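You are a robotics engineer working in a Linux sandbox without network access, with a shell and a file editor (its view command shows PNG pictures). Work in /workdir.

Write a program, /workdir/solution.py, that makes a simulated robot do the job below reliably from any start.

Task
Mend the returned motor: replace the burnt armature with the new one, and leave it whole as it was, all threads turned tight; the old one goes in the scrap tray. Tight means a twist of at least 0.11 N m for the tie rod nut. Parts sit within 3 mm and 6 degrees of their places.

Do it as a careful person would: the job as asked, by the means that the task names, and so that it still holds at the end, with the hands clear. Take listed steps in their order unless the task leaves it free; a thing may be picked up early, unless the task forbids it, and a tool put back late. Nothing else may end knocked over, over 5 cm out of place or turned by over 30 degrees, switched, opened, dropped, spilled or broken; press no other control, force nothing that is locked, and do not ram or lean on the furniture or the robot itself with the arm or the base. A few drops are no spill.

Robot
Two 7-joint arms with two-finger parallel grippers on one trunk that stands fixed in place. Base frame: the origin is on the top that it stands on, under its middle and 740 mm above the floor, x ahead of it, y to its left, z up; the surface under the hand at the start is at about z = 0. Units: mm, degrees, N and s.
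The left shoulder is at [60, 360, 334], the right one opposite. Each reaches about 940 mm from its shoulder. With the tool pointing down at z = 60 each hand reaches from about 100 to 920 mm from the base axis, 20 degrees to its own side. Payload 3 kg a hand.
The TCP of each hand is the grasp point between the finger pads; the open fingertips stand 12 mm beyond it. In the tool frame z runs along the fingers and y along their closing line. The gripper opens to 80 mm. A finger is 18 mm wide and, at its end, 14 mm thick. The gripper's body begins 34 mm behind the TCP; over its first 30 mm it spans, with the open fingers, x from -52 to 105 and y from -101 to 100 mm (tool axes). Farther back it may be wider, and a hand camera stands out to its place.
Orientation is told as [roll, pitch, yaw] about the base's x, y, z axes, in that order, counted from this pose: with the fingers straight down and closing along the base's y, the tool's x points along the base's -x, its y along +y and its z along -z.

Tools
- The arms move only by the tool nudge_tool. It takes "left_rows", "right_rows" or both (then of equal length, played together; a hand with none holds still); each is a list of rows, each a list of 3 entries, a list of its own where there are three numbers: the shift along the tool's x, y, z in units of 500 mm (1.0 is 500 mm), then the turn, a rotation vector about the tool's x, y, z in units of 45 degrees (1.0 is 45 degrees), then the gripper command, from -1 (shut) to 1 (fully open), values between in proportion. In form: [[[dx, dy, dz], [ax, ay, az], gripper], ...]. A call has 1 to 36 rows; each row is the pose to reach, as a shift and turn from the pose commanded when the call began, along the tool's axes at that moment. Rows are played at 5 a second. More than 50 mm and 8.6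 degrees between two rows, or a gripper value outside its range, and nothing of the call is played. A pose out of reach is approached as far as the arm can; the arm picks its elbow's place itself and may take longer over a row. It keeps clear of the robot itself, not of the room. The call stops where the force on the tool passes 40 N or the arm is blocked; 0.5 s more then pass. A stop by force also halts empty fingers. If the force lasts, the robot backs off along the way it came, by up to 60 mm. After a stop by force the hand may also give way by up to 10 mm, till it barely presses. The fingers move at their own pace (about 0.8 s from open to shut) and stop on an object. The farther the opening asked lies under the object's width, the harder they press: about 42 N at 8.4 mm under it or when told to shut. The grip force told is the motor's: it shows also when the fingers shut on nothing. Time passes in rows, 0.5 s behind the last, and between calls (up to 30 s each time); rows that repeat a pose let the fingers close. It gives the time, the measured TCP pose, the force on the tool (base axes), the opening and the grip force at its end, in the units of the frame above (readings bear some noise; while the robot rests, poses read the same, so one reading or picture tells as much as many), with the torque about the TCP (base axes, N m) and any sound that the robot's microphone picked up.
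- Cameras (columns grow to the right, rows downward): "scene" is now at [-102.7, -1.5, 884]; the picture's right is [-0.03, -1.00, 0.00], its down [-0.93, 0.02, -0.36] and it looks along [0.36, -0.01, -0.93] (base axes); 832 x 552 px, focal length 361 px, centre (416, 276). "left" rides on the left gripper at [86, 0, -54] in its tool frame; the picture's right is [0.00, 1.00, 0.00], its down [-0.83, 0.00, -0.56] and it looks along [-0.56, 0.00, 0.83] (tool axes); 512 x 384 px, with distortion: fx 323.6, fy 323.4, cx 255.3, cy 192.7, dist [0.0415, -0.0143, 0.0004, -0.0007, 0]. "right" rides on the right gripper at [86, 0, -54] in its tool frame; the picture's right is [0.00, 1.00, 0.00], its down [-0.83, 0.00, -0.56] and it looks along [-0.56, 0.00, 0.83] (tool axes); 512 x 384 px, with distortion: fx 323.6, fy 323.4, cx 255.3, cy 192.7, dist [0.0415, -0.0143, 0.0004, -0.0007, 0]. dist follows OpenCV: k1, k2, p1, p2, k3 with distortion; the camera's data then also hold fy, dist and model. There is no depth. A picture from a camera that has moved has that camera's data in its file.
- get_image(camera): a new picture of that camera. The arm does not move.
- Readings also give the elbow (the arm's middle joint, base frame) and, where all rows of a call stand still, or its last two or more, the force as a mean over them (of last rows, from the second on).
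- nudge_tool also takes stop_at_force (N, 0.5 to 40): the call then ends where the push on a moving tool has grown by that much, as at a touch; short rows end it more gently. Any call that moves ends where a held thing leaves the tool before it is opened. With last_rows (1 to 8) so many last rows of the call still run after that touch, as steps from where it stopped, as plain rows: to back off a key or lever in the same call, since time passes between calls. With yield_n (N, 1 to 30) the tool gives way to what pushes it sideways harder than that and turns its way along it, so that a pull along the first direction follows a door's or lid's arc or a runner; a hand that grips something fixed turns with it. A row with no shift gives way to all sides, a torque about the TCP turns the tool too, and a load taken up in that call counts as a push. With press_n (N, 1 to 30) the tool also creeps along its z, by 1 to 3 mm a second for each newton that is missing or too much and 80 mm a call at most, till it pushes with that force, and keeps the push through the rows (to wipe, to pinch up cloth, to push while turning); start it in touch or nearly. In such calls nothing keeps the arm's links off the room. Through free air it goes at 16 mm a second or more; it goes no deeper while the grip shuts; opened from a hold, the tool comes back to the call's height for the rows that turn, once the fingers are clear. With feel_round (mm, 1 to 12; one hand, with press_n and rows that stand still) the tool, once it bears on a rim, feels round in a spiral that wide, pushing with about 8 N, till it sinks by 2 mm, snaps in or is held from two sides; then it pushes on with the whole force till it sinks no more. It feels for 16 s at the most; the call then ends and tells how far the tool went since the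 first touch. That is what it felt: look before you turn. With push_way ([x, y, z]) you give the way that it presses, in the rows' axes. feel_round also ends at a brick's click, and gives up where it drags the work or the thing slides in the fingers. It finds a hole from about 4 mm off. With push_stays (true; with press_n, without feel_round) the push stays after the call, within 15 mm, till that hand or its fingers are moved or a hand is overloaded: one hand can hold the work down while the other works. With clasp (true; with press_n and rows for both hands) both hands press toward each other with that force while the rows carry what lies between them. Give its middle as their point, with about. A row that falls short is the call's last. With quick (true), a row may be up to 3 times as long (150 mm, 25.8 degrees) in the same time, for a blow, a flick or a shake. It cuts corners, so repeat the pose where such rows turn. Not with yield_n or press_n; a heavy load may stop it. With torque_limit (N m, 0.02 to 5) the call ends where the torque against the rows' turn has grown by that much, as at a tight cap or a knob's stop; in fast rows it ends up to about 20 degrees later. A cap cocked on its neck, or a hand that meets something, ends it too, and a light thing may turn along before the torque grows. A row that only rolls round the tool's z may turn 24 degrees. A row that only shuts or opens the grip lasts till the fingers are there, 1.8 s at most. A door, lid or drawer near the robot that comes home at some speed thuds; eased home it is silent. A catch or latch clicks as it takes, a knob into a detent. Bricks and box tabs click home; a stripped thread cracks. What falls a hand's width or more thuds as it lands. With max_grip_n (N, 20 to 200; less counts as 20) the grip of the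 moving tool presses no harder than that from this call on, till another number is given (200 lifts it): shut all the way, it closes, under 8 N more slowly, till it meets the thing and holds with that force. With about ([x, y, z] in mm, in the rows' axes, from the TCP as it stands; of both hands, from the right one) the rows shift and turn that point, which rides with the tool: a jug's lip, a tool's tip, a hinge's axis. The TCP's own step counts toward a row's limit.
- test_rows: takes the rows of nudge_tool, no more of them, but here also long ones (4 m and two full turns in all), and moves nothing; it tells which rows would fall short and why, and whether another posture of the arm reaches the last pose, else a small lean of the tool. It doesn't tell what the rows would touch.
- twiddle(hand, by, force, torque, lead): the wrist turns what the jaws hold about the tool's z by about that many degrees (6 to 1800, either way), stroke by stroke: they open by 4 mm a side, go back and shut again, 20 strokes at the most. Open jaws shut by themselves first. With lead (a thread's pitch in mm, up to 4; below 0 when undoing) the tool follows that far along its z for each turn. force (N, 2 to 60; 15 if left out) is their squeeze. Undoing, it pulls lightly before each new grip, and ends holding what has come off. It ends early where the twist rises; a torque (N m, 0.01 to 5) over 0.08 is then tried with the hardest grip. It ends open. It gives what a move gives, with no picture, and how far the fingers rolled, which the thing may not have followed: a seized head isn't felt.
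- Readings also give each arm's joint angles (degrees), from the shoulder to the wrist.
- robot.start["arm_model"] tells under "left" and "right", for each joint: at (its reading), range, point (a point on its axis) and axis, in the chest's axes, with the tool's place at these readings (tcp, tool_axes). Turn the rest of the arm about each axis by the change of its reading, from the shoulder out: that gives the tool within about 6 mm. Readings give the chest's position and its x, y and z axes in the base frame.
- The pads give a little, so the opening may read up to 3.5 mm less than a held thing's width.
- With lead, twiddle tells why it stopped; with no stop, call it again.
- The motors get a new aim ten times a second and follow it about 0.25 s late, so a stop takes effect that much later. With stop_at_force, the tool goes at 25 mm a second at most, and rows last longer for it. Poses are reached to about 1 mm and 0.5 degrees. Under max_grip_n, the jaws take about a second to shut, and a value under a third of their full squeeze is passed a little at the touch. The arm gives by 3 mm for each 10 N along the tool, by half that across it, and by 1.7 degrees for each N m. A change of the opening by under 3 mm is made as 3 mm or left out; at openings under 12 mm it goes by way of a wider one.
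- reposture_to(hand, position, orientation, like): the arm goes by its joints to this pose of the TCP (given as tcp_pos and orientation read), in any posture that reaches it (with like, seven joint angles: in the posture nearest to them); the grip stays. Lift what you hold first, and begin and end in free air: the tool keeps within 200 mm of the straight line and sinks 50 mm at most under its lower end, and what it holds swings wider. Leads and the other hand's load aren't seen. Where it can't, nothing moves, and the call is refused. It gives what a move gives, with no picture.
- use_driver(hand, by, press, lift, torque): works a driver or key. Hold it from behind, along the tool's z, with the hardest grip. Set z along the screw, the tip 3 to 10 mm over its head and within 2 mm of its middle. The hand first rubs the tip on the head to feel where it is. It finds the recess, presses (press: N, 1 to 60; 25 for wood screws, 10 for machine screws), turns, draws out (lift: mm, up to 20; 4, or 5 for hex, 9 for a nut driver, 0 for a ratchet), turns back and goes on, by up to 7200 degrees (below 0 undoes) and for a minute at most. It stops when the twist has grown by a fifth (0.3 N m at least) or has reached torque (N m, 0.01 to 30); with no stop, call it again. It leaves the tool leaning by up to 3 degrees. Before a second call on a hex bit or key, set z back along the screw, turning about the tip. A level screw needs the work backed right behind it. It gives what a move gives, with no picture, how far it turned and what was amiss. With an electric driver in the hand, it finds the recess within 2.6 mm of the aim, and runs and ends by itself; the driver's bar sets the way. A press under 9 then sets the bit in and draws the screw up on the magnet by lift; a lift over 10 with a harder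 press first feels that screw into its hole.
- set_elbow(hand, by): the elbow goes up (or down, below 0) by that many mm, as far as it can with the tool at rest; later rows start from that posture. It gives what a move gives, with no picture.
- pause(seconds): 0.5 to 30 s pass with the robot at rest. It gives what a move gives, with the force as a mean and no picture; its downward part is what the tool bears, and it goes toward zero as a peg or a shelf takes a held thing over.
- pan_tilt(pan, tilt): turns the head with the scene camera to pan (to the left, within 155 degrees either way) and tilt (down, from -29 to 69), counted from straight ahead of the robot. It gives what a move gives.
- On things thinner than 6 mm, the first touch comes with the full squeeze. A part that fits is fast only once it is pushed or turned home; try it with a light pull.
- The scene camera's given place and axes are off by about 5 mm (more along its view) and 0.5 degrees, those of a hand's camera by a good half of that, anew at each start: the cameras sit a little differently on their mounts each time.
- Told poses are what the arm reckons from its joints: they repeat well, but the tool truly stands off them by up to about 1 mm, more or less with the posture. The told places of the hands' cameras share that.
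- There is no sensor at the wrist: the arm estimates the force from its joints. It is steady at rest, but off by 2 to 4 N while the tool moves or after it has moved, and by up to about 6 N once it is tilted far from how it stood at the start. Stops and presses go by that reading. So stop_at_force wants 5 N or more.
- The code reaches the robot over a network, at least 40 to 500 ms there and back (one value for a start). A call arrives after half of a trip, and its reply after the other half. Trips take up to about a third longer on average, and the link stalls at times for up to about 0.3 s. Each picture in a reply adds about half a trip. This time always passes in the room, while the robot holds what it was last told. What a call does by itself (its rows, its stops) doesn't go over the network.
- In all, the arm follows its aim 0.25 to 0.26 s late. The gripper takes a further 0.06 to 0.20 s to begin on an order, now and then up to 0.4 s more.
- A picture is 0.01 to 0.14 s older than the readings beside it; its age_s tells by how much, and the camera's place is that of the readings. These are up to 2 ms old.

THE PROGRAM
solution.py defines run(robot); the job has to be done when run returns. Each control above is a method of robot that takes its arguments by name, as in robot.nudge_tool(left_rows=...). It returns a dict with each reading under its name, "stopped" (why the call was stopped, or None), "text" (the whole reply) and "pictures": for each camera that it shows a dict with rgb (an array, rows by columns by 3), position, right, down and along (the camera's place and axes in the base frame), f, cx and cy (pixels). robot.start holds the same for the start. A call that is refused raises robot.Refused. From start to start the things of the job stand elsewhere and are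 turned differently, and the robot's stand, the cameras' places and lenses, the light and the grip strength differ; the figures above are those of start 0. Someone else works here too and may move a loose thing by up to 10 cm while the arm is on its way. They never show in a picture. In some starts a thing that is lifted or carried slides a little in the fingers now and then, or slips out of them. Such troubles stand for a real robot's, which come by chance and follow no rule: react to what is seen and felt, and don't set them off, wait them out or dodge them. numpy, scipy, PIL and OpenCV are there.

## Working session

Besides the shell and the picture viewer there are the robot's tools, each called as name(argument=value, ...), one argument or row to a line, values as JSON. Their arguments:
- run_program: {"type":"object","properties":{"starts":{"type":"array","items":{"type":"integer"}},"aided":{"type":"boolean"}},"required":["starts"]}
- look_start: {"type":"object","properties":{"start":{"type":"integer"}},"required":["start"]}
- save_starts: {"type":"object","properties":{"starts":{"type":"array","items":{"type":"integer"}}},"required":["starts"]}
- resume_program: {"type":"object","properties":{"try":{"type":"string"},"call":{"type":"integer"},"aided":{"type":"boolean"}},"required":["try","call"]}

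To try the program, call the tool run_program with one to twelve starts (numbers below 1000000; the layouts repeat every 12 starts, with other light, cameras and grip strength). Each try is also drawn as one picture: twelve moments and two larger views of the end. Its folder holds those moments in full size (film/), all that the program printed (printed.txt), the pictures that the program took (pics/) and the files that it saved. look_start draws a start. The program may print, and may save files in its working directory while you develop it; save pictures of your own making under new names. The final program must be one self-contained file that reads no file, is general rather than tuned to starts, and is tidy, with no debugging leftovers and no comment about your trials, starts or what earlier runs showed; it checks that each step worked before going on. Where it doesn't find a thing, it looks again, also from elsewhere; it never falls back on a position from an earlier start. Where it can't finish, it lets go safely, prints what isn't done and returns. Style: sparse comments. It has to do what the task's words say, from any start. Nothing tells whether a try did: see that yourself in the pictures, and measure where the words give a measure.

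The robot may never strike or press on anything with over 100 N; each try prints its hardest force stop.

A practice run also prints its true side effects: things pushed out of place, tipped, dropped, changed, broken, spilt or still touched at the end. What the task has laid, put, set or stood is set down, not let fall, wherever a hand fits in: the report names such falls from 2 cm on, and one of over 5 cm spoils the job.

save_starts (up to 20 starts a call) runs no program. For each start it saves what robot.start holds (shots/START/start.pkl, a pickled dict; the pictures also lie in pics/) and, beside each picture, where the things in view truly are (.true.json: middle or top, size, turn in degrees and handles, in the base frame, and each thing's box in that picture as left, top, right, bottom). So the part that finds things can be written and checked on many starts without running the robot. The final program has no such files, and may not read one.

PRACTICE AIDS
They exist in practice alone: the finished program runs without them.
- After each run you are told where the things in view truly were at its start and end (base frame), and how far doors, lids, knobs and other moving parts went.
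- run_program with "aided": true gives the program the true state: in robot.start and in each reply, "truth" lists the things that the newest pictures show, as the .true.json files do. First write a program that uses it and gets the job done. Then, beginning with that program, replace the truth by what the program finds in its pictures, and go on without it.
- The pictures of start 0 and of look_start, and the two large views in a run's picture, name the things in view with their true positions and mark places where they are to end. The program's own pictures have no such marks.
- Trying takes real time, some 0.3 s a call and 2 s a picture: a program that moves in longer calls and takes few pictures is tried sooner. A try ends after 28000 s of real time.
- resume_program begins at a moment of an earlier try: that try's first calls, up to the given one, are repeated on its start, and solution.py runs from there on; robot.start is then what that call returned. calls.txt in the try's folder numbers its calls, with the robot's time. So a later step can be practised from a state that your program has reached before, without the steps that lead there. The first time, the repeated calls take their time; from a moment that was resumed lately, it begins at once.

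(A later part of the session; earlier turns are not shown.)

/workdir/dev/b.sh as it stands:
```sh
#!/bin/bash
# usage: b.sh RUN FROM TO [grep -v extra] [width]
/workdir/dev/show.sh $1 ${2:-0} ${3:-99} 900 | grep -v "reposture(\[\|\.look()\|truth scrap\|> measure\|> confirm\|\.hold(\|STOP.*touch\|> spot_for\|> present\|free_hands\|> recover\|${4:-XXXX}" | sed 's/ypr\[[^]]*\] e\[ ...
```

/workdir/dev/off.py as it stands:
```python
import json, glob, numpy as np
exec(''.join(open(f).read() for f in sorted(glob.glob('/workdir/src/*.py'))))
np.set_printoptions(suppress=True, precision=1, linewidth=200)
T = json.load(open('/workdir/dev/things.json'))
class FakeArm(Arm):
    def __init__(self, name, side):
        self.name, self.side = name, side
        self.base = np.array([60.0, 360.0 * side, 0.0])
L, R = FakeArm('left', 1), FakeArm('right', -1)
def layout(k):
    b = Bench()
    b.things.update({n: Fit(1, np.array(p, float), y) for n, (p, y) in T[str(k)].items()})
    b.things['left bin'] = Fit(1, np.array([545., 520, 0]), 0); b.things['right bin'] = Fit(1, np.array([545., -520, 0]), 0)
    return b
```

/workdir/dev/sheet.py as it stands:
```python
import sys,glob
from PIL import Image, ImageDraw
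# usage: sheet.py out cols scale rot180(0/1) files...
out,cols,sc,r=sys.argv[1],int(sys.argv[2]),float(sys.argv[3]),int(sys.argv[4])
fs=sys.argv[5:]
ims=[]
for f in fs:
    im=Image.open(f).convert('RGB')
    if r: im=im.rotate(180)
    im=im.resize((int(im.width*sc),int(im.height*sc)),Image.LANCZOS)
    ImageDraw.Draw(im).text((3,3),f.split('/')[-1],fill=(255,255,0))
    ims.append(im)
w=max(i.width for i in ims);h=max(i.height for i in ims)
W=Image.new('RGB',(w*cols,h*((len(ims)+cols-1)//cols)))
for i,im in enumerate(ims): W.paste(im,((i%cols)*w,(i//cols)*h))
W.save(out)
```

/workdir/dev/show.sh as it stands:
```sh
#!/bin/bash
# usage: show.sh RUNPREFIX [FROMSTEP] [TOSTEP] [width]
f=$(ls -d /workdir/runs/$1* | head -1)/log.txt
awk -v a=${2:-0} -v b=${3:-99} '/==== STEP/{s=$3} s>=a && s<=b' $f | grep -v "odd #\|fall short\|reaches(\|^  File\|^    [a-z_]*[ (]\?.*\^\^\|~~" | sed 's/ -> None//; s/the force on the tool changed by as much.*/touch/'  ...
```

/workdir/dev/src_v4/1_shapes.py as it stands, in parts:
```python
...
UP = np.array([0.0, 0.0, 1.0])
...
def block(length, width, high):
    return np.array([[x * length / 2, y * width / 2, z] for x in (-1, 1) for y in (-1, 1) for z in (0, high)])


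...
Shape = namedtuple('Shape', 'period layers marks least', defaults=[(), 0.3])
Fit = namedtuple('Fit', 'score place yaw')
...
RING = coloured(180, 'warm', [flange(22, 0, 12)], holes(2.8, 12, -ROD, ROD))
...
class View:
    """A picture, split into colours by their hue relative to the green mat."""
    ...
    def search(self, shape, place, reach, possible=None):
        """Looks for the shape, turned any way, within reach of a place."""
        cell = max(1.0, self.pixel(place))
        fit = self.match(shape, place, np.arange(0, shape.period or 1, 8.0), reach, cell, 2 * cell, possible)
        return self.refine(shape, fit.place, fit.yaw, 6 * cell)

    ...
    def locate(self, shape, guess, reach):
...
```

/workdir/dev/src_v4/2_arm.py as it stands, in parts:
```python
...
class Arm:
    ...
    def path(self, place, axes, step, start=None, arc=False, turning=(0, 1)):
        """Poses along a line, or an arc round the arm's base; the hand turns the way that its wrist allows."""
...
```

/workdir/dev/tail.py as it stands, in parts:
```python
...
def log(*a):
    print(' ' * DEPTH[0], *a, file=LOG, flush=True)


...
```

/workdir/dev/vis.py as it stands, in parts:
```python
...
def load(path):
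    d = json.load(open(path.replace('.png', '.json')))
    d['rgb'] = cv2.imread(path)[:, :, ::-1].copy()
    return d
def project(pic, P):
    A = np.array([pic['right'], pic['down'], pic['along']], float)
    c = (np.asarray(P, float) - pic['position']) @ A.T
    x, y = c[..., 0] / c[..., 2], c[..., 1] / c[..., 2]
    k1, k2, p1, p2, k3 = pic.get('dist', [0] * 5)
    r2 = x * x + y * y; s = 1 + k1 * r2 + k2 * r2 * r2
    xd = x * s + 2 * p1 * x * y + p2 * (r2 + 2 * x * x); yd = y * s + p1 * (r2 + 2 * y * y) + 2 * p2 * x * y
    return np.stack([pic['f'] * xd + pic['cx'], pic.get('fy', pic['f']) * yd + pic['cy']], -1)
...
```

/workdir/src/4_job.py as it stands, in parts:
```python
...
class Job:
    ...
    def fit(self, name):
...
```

```bash
cd /workdir && dev/b.sh 041_start130 16 17 "L.roll\|close_on\|locate(" 190 | sed -n 12,75p; grep -n "40 N" runs/041_start130/log.txt | cut -c1-150
```

```text
 < find -> L 
 > pick(L second nut [288])
 best_grasp(L [288] second nut) -> Grasp([0. 0. 15.] [14.5 30.5 0. 0. 0. 0. ]) 
 > take(L second nut Grasp([0. 0. 15.] [14.5 30.5 0. 0. 0. 0. ]) 6)
 L.feel([302.62 -234.98 15. ]) -> False | #670 t1383 p[302.3 -234.5 14.8] F[-1. 0.6 -1. ] T0.21 gap 30.0/0
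 < pick -> L 
 > lower_onto(second nut)
 L.feel([209.12 -181.39 139.9 ]) -> False | #675 t1395 p[209.4 -181.2 139.3] F[-1.4 0.3 -1.4] T0.08 gap 14.3/38
 L.settle([209.12 -181.39 124. ] ypr[-90.2 0. 0. ] [0.05 -0. 14.9 ]) | #680 t1403 p[208.7 -181.7 138.8] F[-0.3 2.4 -1.9] T0.44 gap 14.3/38
 L.feel([208.86 -181.88 125.9 ] 6 1.50) -> True | #681 t1405 p[209.2 -181.4 134.5] F[2. 1.1 -4.8] T0.24 gap 14.2/38
 L.release(28.50) | #682 t1406 p[209.1 -181.7 136.8] F[0.2 0.8 -2.6] T0.06 gap 28.2/0
 > probe(second nut 7)
 > touch([209.12 -181.39 160. ] -90.16 0 123.20 7)
 L.feel([209.12 -181.39 135.3 ] 7 1.50) -> True | #687 t1414 p[209.1 -182.2 140. ] F[-0.1 1. 0.2] T0.41 gap 0.0/28
 < touch -> 127.90 
 < probe -> 113.90 
 > run_down(second nut 113.90)
 < run_down -> 113.90 
 ==== STEP 17 tighten the nuts after call 688 t 1415.3
 > tighten()
 > reach_nut(first nut 115.50 100)
 L.feel([209.29 -119.39 130.5 ]) -> False | #692 t1424 p[208.8 -119.4 130.3] F[0.2 0.2 -1.4] T0.19 gap 24.1/0
 TWIDDLE stops so far: 1, the hardest at 40 N / fingers rolled: 130.0 / strokes: 2
 L.twiddle(by=130 lead=0.70 force=40 torque=0.18) -> ( 130.00) | #693 t1431 p[210.4 -119.3 130.1] F[-0.8 1.1 -1.2] T0.02 gap 24.1/0
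 > reach_nut(second nut 115.40 100)
 L.feel([209.12 -181.39 130.4 ]) -> True | #698 t1441 p[209.3 -181.8 142.1] F[-0.6 0.4 0.7] T0.05 gap 24.1/0
 !! reach_nut(second nut 115.40 100) the fingers did not pass the second nut 
 !! tighten() the fingers did not pass the second nut 
 ==== STEP 17 tighten the nuts after call 701 t 1444.9
 > tighten()
 > reach_nut(first nut 115.50 100)
 L.feel([209.29 -119.39 130.5 ]) -> False | #705 t1451 p[209.9 -119.1 130.4] F[-0.1 1.1 -1.9] T0.31 gap 24.1/0
 TWIDDLE stops so far: 1, the hardest at 40 N / fingers rolled: 130.0 / strokes: 2
 L.twiddle(by=130 lead=0.70 force=40 torque=0.18) -> ( 130.00) | #706 t1459 p[210.1 -118.9 130. ] F[-0.4 1.3 -0.7] T0.16 gap 22.9/0
 > reach_nut(second nut 115.40 100)
 L.feel([209.12 -181.39 130.4 ]) -> True | #711 t1469 p[209.3 -181.9 142.2] F[0.4 2.1 0.4] T0.35 gap 22.9/0
 !! reach_nut(second nut 115.40 100) the fingers did not pass the second nut 
 !! tighten() the fingers did not pass the second nut 
 ==== STEP 17 tighten the nuts after call 714 t 1472.5
 > tighten()
 > reach_nut(first nut 115.50 100)
 L.feel([209.29 -119.39 130.5 ]) -> False | #718 t1479 p[209.1 -119.5 130.4] F[-0.6 1. -0.8] T0.17 gap 23.8/0
 TWIDDLE stops so far: 1, the hardest at 40 N / fingers rolled: 130.0 / strokes: 2
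 L.twiddle(by=130 lead=0.70 force=40 torque=0.18) -> ( 130.00) | #719 t1487 p[211.2 -119. 130.4] F[-0.7 2. -0.9] T0.35 gap 23.9/0
 > reach_nut(second nut 115.40 100)
 L.feel([209.12 -181.39 130.4 ]) -> True | #724 t1497 p[209.2 -182.2 143.9] F[-1. 1.5 0.2] T0.14 gap 23.8/0
 !! reach_nut(second nut 115.40 100) the fingers did not pass the second nut 
 !! tighten() the fingers did not pass the second nut 
 ==== STEP 17 tighten the nuts after call 727 t 1500.6
 > tighten()
 > reach_nut(first nut 115.50 100)
 L.feel([209.29 -119.39 130.5 ]) -> False | #731 t1507 p[209.3 -119.2 130. ] F[-0.1 1.9 -0.2] T0.25 gap 23.8/0
 TWIDDLE stops so far: 1, the hardest at 40 N / fingers rolled: 48.0 / strokes: 2 / stopped: the twist at the wrist rose to the torque asked for
 STOP #732 twiddle the twist at the wrist rose to the torque asked for
 L.twiddle(by=130 lead=0.70 force=40 torque=0.18) -> (the twist at the wrist rose to the torque asked for 48.00) | #732 t1522 p[211.3 -118.9 130.5] F[0.3 1. -0.2] T0.13 gap 23.8/0
 > reach_nut(second nut 115.40 100)
 L.feel([209.12 -181.39 130.4 ]) -> True | #737 t1529 p[209.2 -182.1 144.8] F[-0.7 1.5 0. ] T0.05 gap 23.9/0
 !! reach_nut(second nut 115.40 100) the fingers did not pass the second nut 
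 !! tighten() the fingers did not pass the second nut 
 ==== STEP 17 tighten the nuts after call 740 t 1532.2
 > tighten()
 > reach_nut(first nut 115.50 100)
 L.feel([209.29 -119.39 130.5 ]) -> False | #744 t1539 p[208.9 -119.4 129.8] F[-0.7 1.8 -0.6] T0.10 gap 23.9/0
 TWIDDLE stops so far: 1, the hardest at 40 N / fingers rolled: 71.0 / strokes: 3 / stopped: the twist at the wrist rose to the torque asked for
204:       STOP #180 nudge_tool stopped in row 19 (left hand): the force on the tool passed its limit at 40 N (the readings are from after the stop); 
745:     TWIDDLE stops so far: 1, the hardest at 40 N / fingers rolled: 130.0 / strokes: 2
759:     TWIDDLE stops so far: 1, the hardest at 40 N / fingers rolled: 130.0 / strokes: 2
773:     TWIDDLE stops so far: 1, the hardest at 40 N / fingers rolled: 130.0 / strokes: 2
787:     TWIDDLE stops so far: 1, the hardest at 40 N / fingers rolled: 48.0 / strokes: 2 / stopped: the twist at the wrist rose to the torque asked f
802:     TWIDDLE stops so far: 1, the hardest at 40 N / fingers rolled: 71.0 / strokes: 3 / stopped: the twist at the wrist rose to the torque asked f
817:     TWIDDLE stops so far: 1, the hardest at 40 N / fingers rolled: 53.0 / strokes: 2 / stopped: the twist at the wrist rose to the torque asked f
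832:     TWIDDLE stops so far: 1, the hardest at 40 N / fingers rolled: 130.0 / strokes: 3
846:     TWIDDLE stops so far: 1, the hardest at 40 N / fingers rolled: 22.0 / strokes: 2 / stopped: the twist at the wrist rose to the torque asked f
861:     TWIDDLE stops so far: 1, the hardest at 40 N / fingers rolled: 12.0 / strokes: 2 / stopped: the twist at the wrist rose to the torque asked f
876:     TWIDDLE stops so far: 1, the hardest at 40 N / fingers rolled: 11.0 / strokes: 2 / stopped: the twist at the wrist rose to the torque asked f
```

```bash
cd /workdir && ls runs/041_start130/film; python dev/sheet.py /tmp/s.png 3 1.0 0 $(ls runs/041_start130/pics/*left.png | tail -3) ; grep -n "TWIDDLE" runs/041_start130/log.txt | cut -c1-250 | tail -5
```

```text
00_0s.png
01_50s.png
02_112s.png
03_161s.png
04_259s.png
05_401s.png
06_626s.png
07_823s.png
08_1021s.png
09_1194s.png
10_1469s.png
11_1731s.png
817:     TWIDDLE stops so far: 1, the hardest at 40 N / fingers rolled: 53.0 / strokes: 2 / stopped: the twist at the wrist rose to the torque asked for
832:     TWIDDLE stops so far: 1, the hardest at 40 N / fingers rolled: 130.0 / strokes: 3
846:     TWIDDLE stops so far: 1, the hardest at 40 N / fingers rolled: 22.0 / strokes: 2 / stopped: the twist at the wrist rose to the torque asked for
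861:     TWIDDLE stops so far: 1, the hardest at 40 N / fingers rolled: 12.0 / strokes: 2 / stopped: the twist at the wrist rose to the torque asked for
876:     TWIDDLE stops so far: 1, the hardest at 40 N / fingers rolled: 11.0 / strokes: 2 / stopped: the twist at the wrist rose to the torque asked for
```

```bash
cd /workdir && sed -n 199,207p runs/041_start130/log.txt | cut -c1-230; n=$(grep -n "STOP.*40 N" runs/041_start139/log.txt | head -1 | cut -d: -f1); sed -n $((n-4)),$((n+2))p runs/041_start139/log.txt | cut -c1-230; echo; dev/b.sh 041_start129 5 5 "" 200 | tail -22
```

```text
  > park(L)
   > spot_for(shield ((L Grasp([ 0.  0. 22.] [45. 61.  0.  0.  0.  0.])) (L Grasp([ 0.  0. 22.] [45. 61.  0.  0.  0.  0.]))))
    reaches(L [340. 174.  22.] ypr[-120.    0.    0.]) -> True 
   < spot_for -> Fit(7.25 [340. 174.   0.] 240.0) 
   > set_down(L Fit(7.25 [340. 174.   0.] 240.0) Grasp([ 0.  0. 22.] [45. 61.  0.  0.  0.  0.]))
       STOP #180 nudge_tool stopped in row 19 (left hand): the force on the tool passed its limit at 40 N (the readings are from after the stop); the commanded pose is now the me
    L.feel([340. 174.  20.]) -> True | #180 t372 p[340.1 173.8  22.9] ypr[-119.8    0.2   -0.1] e[0. 0. 0.] F[-0.1  0.  -1.2] T-0.06 gap 44.3/38 j[  42   -1   27 -106]
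    L.release(60.30) -> None | #181 t373 p[340.1 173.8  22.4] ypr[-119.8    0.2   -0.1] e[ 0.   0.  -0.5] F[-0.2  0.1 -0.7] T-0.01 gap 60.3/0 j[  42   -1   27 -106]
 ==== STEP 5 take out the old armature after call 182 t 374.5
 ==== STEP 2 take off the first nut after call 74 t 83.9
 > take_off(first nut)
  > probe(first nut)
   > touch([210.44  80.62 160.  ] -89.90 0 123.20 7.00)
       STOP #78 nudge_tool stopped in row 16 (left hand): the force on the tool passed its limit at 40 N (the readings are from after the stop); the commanded pose is now the me
    L.feel([210.44  80.62 135.3 ] 7.00 1.50) -> True | #78 t95 p[211.   80.3 141.5] ypr[-90.    0.    0.1] e[0. 0. 0.] F[-1.3 -1.4  1.3] T0.03 gap 0.0/0 j[ 51  12   8 -33]
   < touch -> 129.40 

 ==== STEP 5 take out the old armature after call 225 t 443.6
 > hand_over_old()
 > probe(bearing)
 > touch([210.08 -149.55 160. ] -89.90 8 103.20 7.00)
 L.feel([210.08 -149.55 115.3 ] 7.00 1.50) -> True | #229 t456 p[210.5 -150. 121.4] F[-0.3 0. 0.4] T-0.02 gap 7.3/0
 < touch -> 109.30 
 < probe -> 102.30 
 > grip_at([210.08 -149.55 107.8 ] -89.90 33)
 L.feel([210.08 -149.55 107.8 ]) -> False | #234 t465 p[210.2 -149.4 108.1] F[-1.1 0.8 1.5] T0.14 gap 33.2/0
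 < grip_at -> L 
 L.close_on(19) | #235 t466 p[210.1 -149.4 108.1] F[-1.3 0.9 1.6] T0.14 gap 17.5/34
 R.feel([320. 98.19 349.15]) -> False | #246 t500 p[320.6 98. 349.5] F[-8.1 4. -3.5] T-0.75 gap 52.1/0
 !! R.close_on(30) the right hand closed to 43 mm on a thing of 30 mm | #247 t502 p[320.5 98. 349.7] F[-8.1 4.1 -3.4] T-0.74 gap 43.4/34
 !! hand_over_old() the right hand closed to 43 mm on a thing of 30 mm 
 ==== STEP 5 take out the old armature after call 247 t 501.5
 > hand_over_old()
 R.close_on(30) | #249 t505 p[320.8 98. 349.3] F[-8.3 3.8 -3.2] T-0.80 gap 29.4/34
```

```bash
cd /workdir && dev/b.sh 041_start131 12 12 "" 170 | sed -n 8,24p; echo; dev/b.sh 041_start132 9 9 "" 200 | head -50;  dev/b.sh 041_start133 9 9 "" 200 | head -14
```

```text
 > fetch(spacer)
 > find(spacer)
 > examine(L spacer Fit(10.19 [304. 162. 0.] 240.0))
 locate(SPACER Fit(10.19 [304. 162. 0.] 240.0) 14) -> Fit(0.62 [302.66 160.83 0. ] 240.0) 
 locate(SPACER Fit(0.62 [302.66 160.83 0. ] 240.0) 14) -> Fit(0.66 [302. 160.48 0. ] 240.0) 
 < measure -> Fit(0.62 [302.33 160.66 0. ] 240.0) 
 < examine -> Fit(0.62 [302.33 160.66 0. ] 240.0) 
 < find -> L 
 > pick(L spacer [288])
 best_grasp(L [288] spacer) -> Grasp([0. 0. 14.5] [12. 28. 30. 0. 0. 0.]) 
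 > take(L spacer Grasp([0. 0. 14.5] [12. 28. 30. 0. 0. 0.]) 6)
 L.feel([302.33 160.66 14.5 ]) -> False | #401 t891 p[302.1 160.4 14.6] F[-0.5 0.3 2. ] T0.10 gap 26.9/0
 !! L.close_on(12 7 6.00) the left hand closed to 0 mm on a thing of 12 mm | #402 t893 p[302.1 160.5 14.6] F[-0.5 0.2 2. ] T0.10 gap 0.0/26
 !! take(L spacer Grasp([0. 0. 14.5] [12. 28. 30. 0. 0. 0.]) 6) the left hand closed to 0 mm on a thing of 12 mm 
 !! pick(L spacer [288]) the left hand closed to 0 mm on a thing of 12 mm 
 !! fetch(spacer) the left hand closed to 0 mm on a thing of 12 mm 
 !! fit(spacer) the left hand closed to 0 mm on a thing of 12 mm 

 ==== STEP 9 scrap the old armature after call 285 t 698.7
 > scrap_old()
 > lay_in_tray(R)
 > look_into_tray(R)
 truth motor housing [210.0, 0.0, 76.0] yaw -89.0 tilt 0
 truth brush ring [184.0, -139.0, 6.0] yaw 120.0 tilt 0
 truth rear bearing [365.0, 426.0, 4.0] yaw 30.0 tilt 0
 truth end shield [196.0, 137.0, 14.0] yaw -59.0 tilt 0
 truth tie rod nut [269.0, 150.0, 7.0] yaw -63.0 tilt 0
 truth tie rod nut [389.0, 367.0, 7.0] yaw -73.0 tilt 0
 truth burnt armature [320.0, 303.0, 248.0] yaw -5.0 tilt 105
 search(TRAY [305.89 302.94 0. ] 140) -> Fit(0.83 [304.31 303.62 0. ] 116.8) 
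 search(SCRAP [304.31 303.62 0. ] 70) -> Fit(0.27 [279.25 307.23 0. ] 166.9) 
 < look_into_tray -> False 
 best_grasp(R [30] tray) -> Grasp([0. 0. 23.] [30. 46. 360. 14. 0. 0.]) 
 truth brass spacer [437.0, 378.0, 4.0] yaw 61.0 tilt 0
 truth burnt armature [306.0, 299.0, 150.0] yaw -68.0 tilt 101
 > set_down(R Fit(0.83 [304.31 303.62 0. ] 116.8) Grasp([0. 0. 23.] [30. 46. 360. 14. 0. 0.]))
 R.feel([304.31 303.62 21. ]) -> False | #302 t748 p[304.5 303.5 22.8] F[-0.9 0.1 3. ] T0.11 gap 29.4/31
 R.release(45.40) | #303 t750 p[304.3 303.3 20.5] F[0. 0.4 1.6] T0.10 gap 45.4/0
 > look_into_tray(R)
 STOP #308 reposture_to stopped (right hand): the arm was blocked; the commanded pose is now the measured one
 !! look_into_tray(R) the right hand was stopped: stopped (right hand): the arm was blocked; the commanded pose is now the measured one 
 !! scrap_old() the right hand was stopped: stopped (right hand): the arm was blocked; the commanded pose is now the measured one 
 ==== STEP 9 scrap the old armature after call 310 t 767.7
 > scrap_old()
 > look_into_tray(L)
 STOP #311 reposture_to stopped (right hand): the arm was blocked (hand on something outside); the commanded pose is now the measured one
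 !! look_into_tray(L) the right hand was stopped: stopped (right hand): the arm was blocked (hand on something outside); the commanded pose is now the measured one 
 !! scrap_old() the right hand was stopped: stopped (right hand): the arm was blocked (hand on something outside); the commanded pose is now the measured one 
 ==== STEP 9 scrap the old armature after call 313 t 772.3
 > scrap_old()
 > look_into_tray(L)
 truth burnt armature [305.0, 303.0, 19.0] yaw 22.0 tilt 90
 search(TRAY [304.31 303.62 0. ] 140) -> Fit(0.96 [303.8 299.28 0. ] 117.0) 
 search(SCRAP [303.8 299.28 0. ] 70) -> Fit(0.71 [302.38 307. 0. ] 295.6) 
 < look_into_tray -> True 
 ==== STEP 9 scrap the old armature after call 280 t 624.1
 > scrap_old()
 > lay_in_tray(R)
 > look_into_tray(R)
 truth brush ring [201.0, -12.0, 6.0] yaw -114.0 tilt 0
 truth brass spacer [196.0, 78.0, 4.0] yaw -114.0 tilt 0
 truth end shield [340.0, -234.0, 14.0] yaw 1.0 tilt 0
 truth tie rod nut [304.0, -138.0, 7.0] yaw 109.0 tilt 0
 truth tie rod nut [304.0, -79.0, 7.0] yaw 158.0 tilt 0
 truth burnt armature [203.0, 176.0, 244.0] yaw -60.0 tilt 91
 search(TRAY [252.23 193.47 0. ] 140) -> Fit(0.83 [252.12 196.87 0. ] 76.5) 
 search(SCRAP [252.12 196.87 0. ] 70) -> Fit(0.20 [175.8 158.81 0. ] 197.7) 
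 < look_into_tray -> False 
 best_grasp(R [30] tray) -> Grasp([0. 0. 23.] [30. 46. 360. 14. 0. 0.]) 
```

```bash
cd /workdir && n=$(grep -n "STOP #308" runs/041_start132/log.txt | head -1 | cut -d: -f1); sed -n $((n-8)),$((n+16))p runs/041_start132/log.txt | cut -c1-260; sed -n 345,375p runs/041_start132/calls.txt | cut -c1-200
```

```text
   > confirm(R tray)
    R.look() ->  | #299 t741 p[303.9 303.8 153. ] ypr[117.   14.1   0.2] e[-0.22  0.14 -0.02] F[-1.   0.4 -0.3] T-0.05 gap 29.4/32 j[ 31  77 -76 -17]
          truth brass spacer [437.0, 378.0, 4.0] yaw 61.0 tilt 0
          truth burnt armature [306.0, 299.0, 150.0] yaw -68.0 tilt 101
   > set_down(R Fit(0.83 [304.31 303.62   0.  ] 116.8) Grasp([ 0.  0. 23.] [ 30.  46. 360.  14.   0.   0.]))
    R.feel([304.31 303.62  21.  ]) -> False | #302 t748 p[304.5 303.5  22.8] ypr[117.1  14.2   0.1] e[ 0.19 -0.12  1.8 ] F[-0.9  0.1  3. ] T0.11 gap 29.4/31 j[ 34  69 -80 -16]
    R.release(45.40) -> None | #303 t750 p[304.3 303.3  20.5] ypr[116.6  14.2   0.1] e[-0.01 -0.32 -0.5 ] F[0.  0.4 1.6] T0.10 gap 45.4/0 j[ 34  69 -80 -16]
  > look_into_tray(R)
      STOP #308 reposture_to stopped (right hand): the arm was blocked; the commanded pose is now the measured one
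      odd #308 {'the right wrist leant on something, up to 26 N': ''}
   !! R.reposture([ 400. -460.  380.]) the right hand was stopped: stopped (right hand): the arm was blocked; the commanded pose is now the measured one | #308 t765 p[ 465.  -452.8  334.8] ypr[-26.   33.  -32.1] e[0. 0. 0.] F[-0.5  2.2  0.6] T0.00 gap 45.4/0 j
   !! look_into_tray(R) the right hand was stopped: stopped (right hand): the arm was blocked; the commanded pose is now the measured one 
  !! scrap_old() the right hand was stopped: stopped (right hand): the arm was blocked; the commanded pose is now the measured one 
 > recover()
  > free_hands()
 ==== STEP 9 scrap the old armature after call 310 t 767.7
 > scrap_old()
  > look_into_tray(L)
      STOP #311 reposture_to stopped (right hand): the arm was blocked (hand on something outside); the commanded pose is now the measured one
      odd #311 {'the right wrist leant on something, up to 34 N': '', 'hardest press of base, trunk or arm so far': '33 N'}
   !! R.reposture([ 400. -460.  380.]) the right hand was stopped: stopped (right hand): the arm was blocked (hand on something outside); the commanded pose is now the measured one | #311 t770 p[ 457.1 -451.9  341.4] ypr[-25.2  33.3 -31.3] e[0. 0. 0.] F[-0.3  
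   !! look_into_tray(L) the right hand was stopped: stopped (right hand): the arm was blocked (hand on something outside); the commanded pose is now the measured one 
  !! scrap_old() the right hand was stopped: stopped (right hand): the arm was blocked (hand on something outside); the commanded pose is now the measured one 
 > recover()
  > free_hands()
345 856.0 s test_rows
346 864.0 s nudge_tool
347 870.1 s nudge_tool
348 870.4 s get_image
349 876.1 s nudge_tool
350 877.6 s nudge_tool
351 879.6 s nudge_tool
352 880.3 s test_rows
353 888.3 s nudge_tool
354 896.4 s nudge_tool
355 904.4 s nudge_tool
356 912.4 s nudge_tool
357 913.7 s nudge_tool
358 914.8 s reposture_to
359 918.6 s nudge_tool
360 921.5 s reposture_to
361 924.8 s reposture_to
362 925.1 s test_rows
363 927.8 s nudge_tool
364 933.8 s nudge_tool
365 936.5 s nudge_tool
366 938.5 s nudge_tool
367 942.1 s nudge_tool
368 942.5 s test_rows
369 943.5 s nudge_tool
370 945.2 s nudge_tool
371 951.6 s nudge_tool
372 953.3 s nudge_tool
373 954.7 s nudge_tool
374 955.0 s test_rows
375 956.0 s nudge_tool
```

```bash
cd /workdir && dev/b.sh 041_start131 12 12 "" 170 | sed -n 25,42p; echo; dev/show.sh 041_start133 9 9 220 | grep -A3 -B3 "confirm" | head -24; dev/b.sh 041_start138 11 11 "" 170 | head -60
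```

```text
 ==== STEP 12 fit the spacer after call 405 t 899.5
 > fit(spacer)
 truth brass spacer [334.0, 117.0, 4.0] yaw -119.0 tilt 0
 locate(RODS Fit(0.79 [208.79 -50.7 0. ] -89.8) 8.00) -> Fit(0.84 [208.32 -50.7 0. ] -90.0) 
 locate(RODS Fit(0.84 [208.32 -50.7 0. ] -90.0) 8.00) -> Fit(0.77 [209.16 -50.76 0. ] -89.6) 
 < measure -> Fit(0.77 [208.74 -50.73 0. ] -89.8) 
 > fetch(spacer)
 > find(spacer)
 > examine(L spacer Fit(0.62 [302.33 160.66 0. ] 240.0))
 locate(SPACER Fit(0.62 [302.33 160.66 0. ] 240.0) 14) -> Fit(0.00 [281.75 140.08 0. ] 240.0) 
 > look_over(L spacer Fit(0.62 [302.33 160.66 0. ] 240.0))
 search(SPACER [302.33 160.66 0. ] 25) -> Fit(0.00 [270.08 128.41 0. ] 0.0) 
 search(SPACER [302.33 160.66 0. ] 200 <bound method Bench.vacant of <<run_path>.Bench object at 0x7f37483923c0>>) -> Fit(0.82 [333.52 117.18 0. ] 0.0) 
 > examine(L spacer Fit(0.82 [333.52 117.18 0. ] 0.0))
 locate(SPACER Fit(0.82 [333.52 117.18 0. ] 0.0) 14) -> Fit(0.65 [334.07 116.31 0. ] 0.0) 
 locate(SPACER Fit(0.65 [334.07 116.31 0. ] 0.0) 14) -> Fit(0.65 [333. 116.2 0. ] 0.0) 
 < measure -> Fit(0.65 [333.53 116.26 0. ] 0.0) 
 < examine -> Fit(0.65 [333.53 116.26 0. ] 0.0) 

    search(SCRAP [252.12 196.87   0.  ] 70) -> Fit(0.20 [175.8  158.81   0.  ] 197.7) 
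   < look_into_tray -> False 
   best_grasp(R [30] tray) -> Grasp([ 0.  0. 23.] [ 30.  46. 360.  14.   0.   0.]) 
   > confirm(R tray)
    R.look() ->  | #294 t662 p[252.3 197.1 153. ] ypr[76.8 13.9  0.1] e[ 0.14  0.18 -0.02] F[-3.  -0.8 -1.1] T0.05 gap 29.4/45 j[ 50  22 -13   3]
          truth burnt armature [251.0, 192.0, 152.0] yaw -131.0 tilt 102
    !! confirm(R tray) the tray seems to have moved 
   !! lay_in_tray(R) the tray seems to have moved 
  !! scrap_old() the tray seems to have moved 
 > recover()
--
    search(SCRAP [251.04 187.09   0.  ] 70) -> Fit(0.42 [325.45 251.79   0.  ] 292.7) 
   < look_into_tray -> False 
   best_grasp(R [30] tray) -> Grasp([ 0.  0. 23.] [ 30.  46. 360.  14.   0.   0.]) 
   > confirm(R tray)
    R.look() ->  | #303 t668 p[251.3 187.4 153.2] ypr[76.4 13.9  0.1] e[0.21 0.26 0.15] F[-1.9  0.7 -0.9] T0.16 gap 29.4/44 j[ 50  22 -13   3]
          truth burnt armature [250.0, 183.0, 152.0] yaw -131.0 tilt 102
   > set_down(R Fit(0.82 [251.04 187.09   0.  ] 76.4) Grasp([ 0.  0. 23.] [ 30.  46. 360.  14.   0.   0.]))
 ==== STEP 11 fit the ring after call 381 t 913.8
 > fit(ring)
 truth new armature [210.0, -150.0, 64.0] yaw -167.0 tilt 0
 locate(RODS Fit(0.86 [210.37 -150.73 0. ] -90.4) 8.00) -> Fit(0.88 [210.13 -150.77 0. ] -90.5) 
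 locate(RODS Fit(0.88 [210.13 -150.77 0. ] -90.5) 8.00) -> Fit(0.82 [210.96 -151.12 0. ] -90.7) 
 < measure -> Fit(0.82 [210.54 -150.94 0. ] -90.6) 
 > fetch(ring)
 > find(ring)
 > examine(L ring Fit(10.53 [364. -306. 0.] 0.0))
 search(RING [364. -306. 0.] 14) -> Fit(0.52 [372.62 -305.92 0. ] 27.7) 
 locate(RING Fit(10.53 [364. -306. 0.] 0.0) 14) -> Fit(0.53 [372.91 -305.62 0. ] 26.5) 
 locate(RING Fit(0.53 [372.91 -305.62 0. ] 26.5) 14) -> Fit(0.92 [373.38 -305.52 0. ] 26.5) 
 < measure -> Fit(0.53 [373.15 -305.57 0. ] 26.5) 
 < examine -> Fit(0.53 [373.15 -305.57 0. ] 26.5) 
 < find -> L 
 > pick(L ring [144])
 best_grasp(L [144] ring) -> Grasp([0. 0. 14.] [44. 60. -14. 0. 0. 2.8]) 
 > take(L ring Grasp([0. 0. 14.] [44. 60. -14. 0. 0. 2.8]) 6)
 L.feel([373.15 -305.57 14. ]) -> False | #400 t944 p[373. -305. 14.] F[-0.8 0.9 -1.1] T-0.02 gap 59.7/0
 L.close_on(44 7 6.00) | #401 t946 p[372.9 -305. 14. ] F[-0.6 0.5 -1.1] T-0.02 gap 45.1/27
 < pick -> L 
 > park(L None)
 < spot_for -> Fit(11.78 [304. -18. 0.] 30.0) 
 > set_down(L Fit(11.78 [304. -18. 0.] 30.0) Grasp([0. 0. 14.] [44. 60. -14. 0. 0. 2.8]))
 L.feel([304. -18. 13.]) -> False | #407 t959 p[303.7 -17.8 14.1] F[-0.9 0.8 2. ] T0.09 gap 45.1/27
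 L.release(61.10) | #408 t960 p[303.7 -18. 12.7] F[-1.1 0. -0.3] T0.03 gap 61.3/0
 > find(ring)
 > examine(L ring Fit(11.78 [304. -18. 0.] 30.0))
 truth brush ring [304.0, -18.0, 6.0] yaw 30.0 tilt 0
 locate(RING Fit(11.78 [304. -18. 0.] 30.0) 14) -> Fit(0.92 [304.29 -18.16 0. ] 30.2) 
 locate(RING Fit(0.92 [304.29 -18.16 0. ] 30.2) 14) -> Fit(0.84 [303.64 -18.72 0. ] 30.2) 
 < measure -> Fit(0.84 [303.97 -18.44 0. ] 30.2) 
 < examine -> Fit(0.84 [303.97 -18.44 0. ] 30.2) 
 < find -> L 
 > pick(L ring [144])
 best_grasp(L [144] ring) -> Grasp([0. 0. 14.] [44. 60. -14. 0. 0. 2.8]) 
 > take(L ring Grasp([0. 0. 14.] [44. 60. -14. 0. 0. 2.8]) 6)
 L.feel([303.97 -18.44 14. ]) -> False | #422 t987 p[303.7 -18.3 14. ] F[-1. 0.9 -1.3] T-0.17 gap 61.3/0
 L.close_on(44 7 6.00) | #423 t989 p[303.7 -18.3 14.1] F[-0.8 0.9 -1.1] T-0.17 gap 45.1/27
 < pick -> L 
 > park(L None)
 < spot_for -> Fit(11.78 [304. -18. 0.] 30.0) 
 > set_down(L Fit(11.78 [304. -18. 0.] 30.0) Grasp([0. 0. 14.] [44. 60. -14. 0. 0. 2.8]))
 L.feel([304. -18. 13.]) -> True | #429 t998 p[303.9 -17.6 13.8] F[-0.5 -0.7 -1.7] T0.02 gap 45.1/26
 L.release(61.10) | #430 t1000 p[303.9 -17.6 13.8] F[-0.6 -0.7 -1.3] T0.02 gap 61.3/0
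 > find(ring)
 > examine(L ring Fit(11.78 [304. -18. 0.] 30.0))
 locate(RING Fit(11.78 [304. -18. 0.] 30.0) 14) -> Fit(0.92 [304.92 -17.95 0. ] 30.2) 
 locate(RING Fit(0.92 [304.92 -17.95 0. ] 30.2) 14) -> Fit(0.82 [303.59 -18.46 0. ] 30.2) 
 < measure -> Fit(0.82 [304.25 -18.2 0. ] 30.2) 
 < examine -> Fit(0.82 [304.25 -18.2 0. ] 30.2) 
 < find -> L 
 > pick(L ring [144])
 best_grasp(L [144] ring) -> Grasp([0. 0. 14.] [44. 60. -14. 0. 0. 2.8]) 
 > take(L ring Grasp([0. 0. 14.] [44. 60. -14. 0. 0. 2.8]) 6)
 L.feel([304.25 -18.2 14. ]) -> False | #444 t1027 p[304.1 -18.3 13.9] F[-0.3 0.9 -1.8] T-0.08 gap 61.3/0
 L.close_on(44 7 6.00) | #445 t1028 p[304. -18.4 14. ] F[-0.4 0.8 -1.7] T-0.08 gap 45.1/27
 < pick -> L 
 > park(L None)
 < spot_for -> Fit(11.78 [304. -18. 0.] 30.0) 
```

```bash
cd /workdir && grep -n "SLIP\|truth end shield\|truth brush" runs/041_start137/log.txt | cut -c1-170 | head -24; dev/b.sh 041_start137 14 14 "locate(\|settle\|STOP" 170 | head -42
```

```text
13:        truth brush ring [210.0, -150.0, 82.0] yaw -90.0 tilt 0
14:        truth end shield [210.0, -150.0, 101.0] yaw -90.0 tilt 0
237:         truth brush ring [209.0, -150.0, 82.0] yaw -90.0 tilt 0
238:         truth end shield [365.0, -234.0, 14.0] yaw 172.0 tilt 180
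340:          truth brush ring [286.0, 80.0, 6.0] yaw 147.0 tilt 0
472:         truth brush ring [318.0, 11.0, 6.0] yaw -22.0 tilt 0
537:          truth brush ring [210.0, -150.0, 82.0] yaw 91.0 tilt 0
701:          truth brush ring [210.0, -151.0, 82.0] yaw 91.0 tilt 0
703:          truth end shield [327.0, -54.0, 14.0] yaw 177.0 tilt 180
781:          truth brush ring [211.0, -149.0, 82.0] yaw 90.0 tilt 0
784:          truth end shield [328.0, -54.0, 14.0] yaw -1.0 tilt 180
862:          truth brush ring [210.0, -149.0, 82.0] yaw 90.0 tilt 0
863:          truth end shield [328.0, -66.0, 14.0] yaw 3.0 tilt 180
907:            truth end shield [328.0, -66.0, 14.0] yaw -1.0 tilt 180
1003:          truth brush ring [210.0, -150.0, 82.0] yaw 88.0 tilt 0
1083:          truth brush ring [210.0, -150.0, 82.0] yaw 90.0 tilt 0
1086:          truth end shield [329.0, -42.0, 14.0] yaw 179.0 tilt 180
1168:          truth end shield [317.0, -41.0, 14.0] yaw 89.0 tilt 180
1212:            truth end shield [327.0, -54.0, 14.0] yaw -174.0 tilt 180
1278:          truth end shield [328.0, -53.0, 14.0] yaw -165.0 tilt 180
1360:          truth end shield [319.0, -36.0, 14.0] yaw 97.0 tilt 180
1404:            truth end shield [328.0, -54.0, 14.0] yaw -172.0 tilt 180
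 ==== STEP 14 fit the shield after call 566 t 1328.0
 > fit(shield)
 truth new armature [210.0, -150.0, 64.0] yaw 166.0 tilt 0
 truth brass spacer [210.0, -150.0, 98.0] yaw -69.0 tilt 1
 truth rear bearing [210.0, -150.0, 105.0] yaw -89.0 tilt 1
 < measure -> Fit(0.84 [210.15 -150.12 0. ] -89.9) 
 > fetch(shield)
 > find(shield)
 > examine(L shield Fit(0.56 [365.59 -234.33 0. ] 176.6))
 search(SHIELD [365.59 -234.33 0. ] 14) -> Fit(0.54 [366.75 -234.63 0. ] 176.2) 
 < measure -> Fit(0.54 [365.46 -234.54 0. ] 175.7) 
 < examine -> Fit(0.54 [365.46 -234.54 0. ] 175.7) 
 < find -> L 
 > pick(L shield [144])
 best_grasp(L [144] shield) -> Grasp([0. 0. 22.] [45. 61. 180. 0. 0. 0.]) 
 > take(L shield Grasp([0. 0. 22.] [45. 61. 180. 0. 0. 0.]) 6)
 L.feel([365.46 -234.54 22. ]) -> False | #585 t1360 p[365.6 -233.9 21.5] F[-1.3 0.1 -1. ] T0.05 gap 61.4/0
 L.close_on(45 7 6.00) | #586 t1362 p[365.5 -233.9 21.6] F[-1.5 -0.1 -1. ] T0.06 gap 45.4/28
 < pick -> L 
 > lower_onto(shield)
 L.feel([210.15 -150.12 139.6 ]) -> True | #590 t1375 p[210.2 -150. 143.5] F[0.4 1.4 0.5] T0.19 gap 45.4/27
 L.feel([210.34 -150.59 112.5 ] 6 1.50) -> True | #595 t1384 p[210.2 -150.4 143.5] F[-1.1 0.5 0.3] T0.19 gap 45.4/27
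 L.feel([209.97 -149.16 112.5 ] 6 1.50) -> True | #602 t1397 p[209.8 -149.5 143.7] F[-0.5 1.6 -0.6] T0.07 gap 45.4/27
 L.feel([210.47 -151.65 112.5 ] 6 1.50) -> True | #606 t1403 p[210.2 -151.6 143.7] F[-0.8 1.1 0.4] T0.21 gap 45.4/27
 L.feel([210.21 -150.32 112.5 ] 6 1.50) -> True | #613 t1415 p[210.5 -150. 143.4] F[-0.9 0.8 0.3] T0.23 gap 45.4/27
 L.feel([209.37 -150.6 112.5 ] 6 1.50) -> True | #616 t1420 p[209.4 -151. 143.4] F[0.9 1. -0.2] T0.21 gap 45.4/27
 L.feel([211.02 -151.02 112.5 ] 6 1.50) -> True | #623 t1433 p[211.2 -150.5 143.4] F[-1.6 0.5 0.8] T0.16 gap 45.4/26
 L.feel([209.71 -149.46 112.5 ] 6 1.50) -> True | #628 t1441 p[209.4 -150. 143.6] F[0.1 0.2 0.5] T0.20 gap 45.4/26
 L.feel([210.37 -148.75 112.5 ] 6 1.50) -> True | #632 t1448 p[210. -148.6 143.6] F[-1.5 1.5 -0.3] T0.27 gap 45.4/26
 L.feel([209.92 -152.59 112.5 ] 6 1.50) -> True | #636 t1455 p[210.8 -152.3 143.3] F[0.1 0.1 -0.1] T0.22 gap 45.4/27
 !! lower_onto(shield) the shield does not go on 
 !! fit(shield) the shield does not go on 
 > park(L)
 < spot_for -> Fit(12.06 [328. -54. 0.] 180.0) {'shield': 'unclear'}
 > set_down(L Fit(12.06 [328. -54. 0.] 180.0) Grasp([0. 0. 22.] [45. 61. 180. 0. 0. 0.]))
 L.feel([328. -54. 20.]) -> False | #644 t1470 p[327.8 -54.4 21.4] F[0.8 1.6 1. ] T0.19 gap 45.1/26
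 L.release(61.10) | #645 t1472 p[327.7 -54.2 20.4] F[0.7 1.4 -1. ] T0.26 gap 61.1/0
 ==== STEP 14 fit the shield after call 646 t 1473.6
 > fit(shield)
 truth brush ring [210.0, -151.0, 82.0] yaw 91.0 tilt 0
 truth rear bearing [210.0, -150.0, 105.0] yaw -89.0 tilt 0
 truth end shield [327.0, -54.0, 14.0] yaw 177.0 tilt 180
```

```bash
cd /workdir && grep -l "truth brush ring.*tilt 1[78][0-9]" runs/*/log.txt; grep -h "truth \(brass\|rear\).*tilt \(1[78][0-9]\|9[0-9]\|8[0-9]\)" runs/03[5-9]*/log.txt runs/04*/log.txt | sort | uniq | head; cat dev/replay.py | head -40; grep -n "look() \|examine(L shield" runs/041_start137/log.txt | sed -n 1,400p | grep -A4 "examine(L shield" | head -12 | cut -c1-120
```

```text
runs/035_start103/log.txt
runs/039_start108/log.txt
runs/039_start110/log.txt
            truth brass spacer [112.0, -191.0, 14.0] yaw 0.0 tilt 90
            truth brass spacer [113.0, -177.0, 14.0] yaw 1.0 tilt 90
            truth brass spacer [352.0, -284.0, 19.0] yaw -125.0 tilt 85
            truth brass spacer [353.0, -286.0, 14.0] yaw -128.0 tilt 90
            truth brass spacer [441.0, -266.0, 16.0] yaw 156.0 tilt 88
            truth rear bearing [346.0, -280.0, 20.0] yaw 48.0 tilt 85
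            truth rear bearing [347.0, -281.0, 15.0] yaw 51.0 tilt 90
            truth rear bearing [444.0, -259.0, 17.0] yaw -29.0 tilt 88
          truth brass spacer [229.0, -560.0, 6.0] yaw 14.0 tilt 90
          truth brass spacer [326.0, 219.0, 14.0] yaw -1.0 tilt 90
import re, glob, sys
sys.path.insert(0, '/workdir/dev')
from vis import load
from off import *
def cases(pattern):
    """(run, picture file, kind, shape name, guess, result) for each logged locate/search on a hand picture"""
    for run in sorted(glob.glob('/workdir/runs/' + pattern)):
        pics = {c: iter(sorted(glob.glob(run + '/pics/*_%s.png' % n), key=lambda f: int(f.split('/')[-1].split('_')[0]))[1:]) for c, n in (('L', 'left'), ('R', 'right'))}
        cur = None
        for l in open(run + '/log.txt'):
            m = re.search(r'([LR])\.look\(\)', l)
            if m: cur = next(pics[m[1]], None)
            m = re.search(r'(locate|search)\((\w+) .*-> Fit\(([-\d.]+) \[([^\]]*)\] ([-\d.]+)\)', l)
            if m and cur: yield run.split('/')[-1], cur, m[1], m[2], Fit(float(m[3]), np.array(m[4].split(), float), float(m[5]))
242:   > examine(L shield Fit(0.92 [ 365.12 -234.95    0.  ] 171.4))
244:     L.look() ->  | #202 t460 p[ 312.  -216.2  135.2] ypr[159.9  24.8   0.1] e[-0.44 -0.32  0.01] F[-1.2 -0.6  0.2] 
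248:     L.look() ->  | #205 t463 p[ 365.7 -234.3  112.8] ypr[162.4   0.    0.1] e[-0.24  0.13 -0.16] F[ 0.9  0.3 -0.6] 
251:     L.look() ->  | #208 t470 p[ 365.9 -235.   112.4] ypr[-17.5  -0.1   0.1] e[-0.08 -0.47 -0.52] F[-0.6  0.1 -1.1] 
339:    R.look() ->  | #315 t778 p[203.2 124.9 246.4] ypr[39.9 25.   0.2] e[ 0.15 -0.21  0.45] F[ 1.5 -0.4 -2.8] T-0.06 
--
635:    > examine(L shield Fit(0.56 [ 365.59 -234.33    0.  ] 176.6))
637:      L.look() ->  | #575 t1342 p[ 366.  -234.   112.2] ypr[162.2  -0.2   0.1] e[ 0.33  0.16 -0.45] F[ 0.7  1.1 -0.4
640:      L.look() ->  | #578 t1349 p[ 365.8 -234.1  112.5] ypr[-18.    0.2  -0.1] e[ 0.2   0.19 -0.33] F[-0.3  1.6 -1.2
650:      L.look() ->  | #584 t1354 p[ 365.  -234.    67.3] ypr[-4.2 -0.1  0.1] e[-0.42  0.43  0.26] F[-1.1  1.6 -0.7] T
700:    L.look() ->  | #649 t1477 p[ 209.3 -149.8  177.9] ypr[-28.6  -0.1  -0.1] e[-0.66  0.22 -0.07] F[-0.7  1.5 -0.5] 
--
```

```bash
cd /workdir && cat > dev/pic.py <<'EOF'
import re, glob, sys
def looks(run):
    """yields (line number, picture file) for each hand-camera look in the log"""
    pics = {c: iter(sorted(glob.glob(run + '/pics/*_%s.png' % n), key=lambda f: int(f.split('/')[-1].split('_')[0]))[1:]) for c, n in (('L', 'left'), ('R', 'right'))}
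    for i, l in enumerate(open(run + '/log.txt'), 1):
        m = re.search(r'([LR])\.look\(\)', l)
        if m: yield i, next(pics[m[1]], None)
if __name__ == '__main__':   # pic.py RUN REGEX [count] : pictures from the look before the first match on
    run = glob.glob('/workdir/runs/%s*' % sys.argv[1])[0]
    n = next(i for i, l in enumerate(open(run + '/log.txt'), 1) if re.search(sys.argv[2], l))
    L = list(looks(run)); k = max(j for j, (i, f) in enumerate(L) if i <= n)
    print(' '.join(f for i, f in L[k:k + int((sys.argv + [1])[3])]))
EOF
grep -n "truth brush ring" runs/035_start103/log.txt runs/039_start108/log.txt runs/039_start110/log.txt | grep "tilt 1[78]" | cut -c1-130
python dev/sheet.py /tmp/s.png 3 1.0 0 $(python dev/pic.py 041_start137 "truth end shield.*tilt 180" 3 | cut -d' ' -f2,3) $(python dev/pic.py 041_start137 "truth brush ring \[318" 3| cut -d' ' -f2) $(python dev/pic.py 035_start103 "truth brush ring.*tilt 1[78]" 3)
```

```text
runs/035_start103/log.txt:520:         truth brush ring [345.0, -91.0, 6.0] yaw 107.0 tilt 180
runs/039_start108/log.txt:274:         truth brush ring [393.0, -272.0, 9.0] yaw 105.0 tilt 180
runs/039_start110/log.txt:852:          truth brush ring [210.0, -149.0, 82.0] yaw -90.0 tilt 180
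```

View /tmp/s.png

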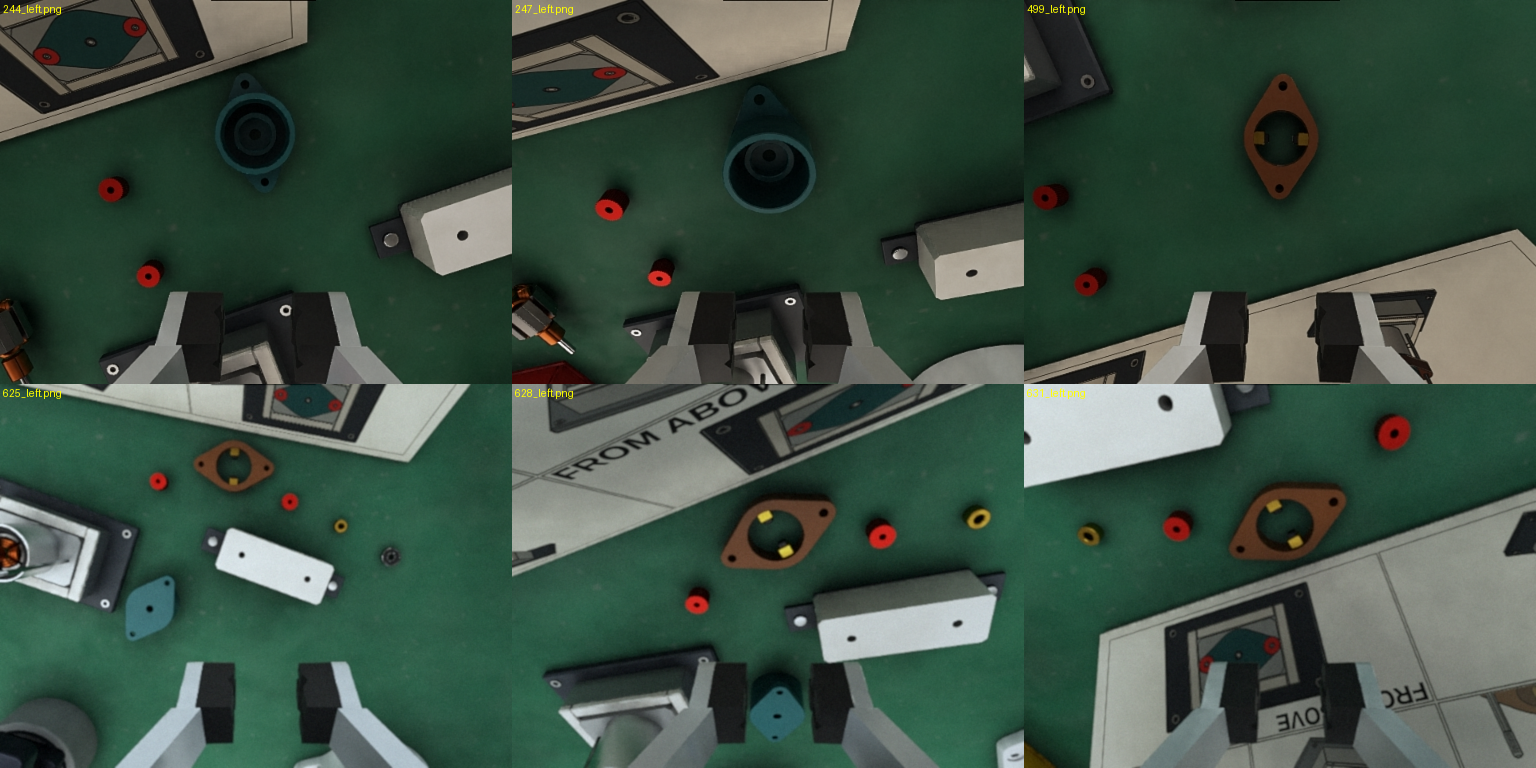

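```bash
cd /workdir && python - <<'EOF'
import sys,subprocess; sys.path.insert(0,'dev')
from off import *
from vis import load
from PIL import Image
def files(*a): return subprocess.run(['python','dev/pic.py',*a],capture_output=True,text=True).stdout.split()
ims=[]
for fs,pl,yaw in ((files('041_start137',r'truth brush ring \[318','5')[2:4],[318,11,0],-22),(files('035_start103','truth brush ring.*tilt 1[78]','5')[1:3],[345,-91,0],107)):
    for f in fs:
        v=View(load(f),rows=272); fit=v.locate(RING,Fit(0,np.array(pl,float),yaw),10)
        u,w=v.project(fit.place+6*UP)
        print(f,fit, v.origin-fit.place)
        ims.append(Image.open(f).convert('RGB').crop((int(u)-70,int(w)-70,int(u)+70,int(w)+70)).resize((420,420),Image.BICUBIC).point(lambda x:min(255,int(255*(x/255)**0.6))))
        # brightness of brass on levels
        for z in (3,6,8,10,12):
            s=Shape(180,[('brass',[block(7,6,0)+[0,y,z] for y in (-13.5,13.5)])])
        
W=Image.new('RGB',(420*4,420))
for i,im in enumerate(ims): W.paste(im,(420*i,0))
W.save('/tmp/s.png')
EOF
```

```text
/workdir/runs/041_start137/pics/502_left.png Fit(score=0.5586832165718079, place=array([316.8,  11.6,   0. ]), yaw=np.float64(-22.580645541641786)) [-83.8  12.  122.5]
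/workdir/runs/041_start137/pics/505_left.png Fit(score=0.4650566577911377, place=array([318.8,  10.4,   0. ]), yaw=np.float64(-22.01657573349607)) [ 85.2 -12.9 123. ]
/workdir/runs/035_start103/pics/628_left.png Fit(score=0.6688094139099121, place=array([344.5, -95.9,   0. ]), yaw=np.float64(106.50036551497577)) [ 85.6 -14.7 183.3]
/workdir/runs/035_start103/pics/631_left.png Fit(score=0.9509670734405518, place=array([341.2, -88.4,   0. ]), yaw=np.float64(106.32628743614262)) [-80.   14.5 182.7]
```

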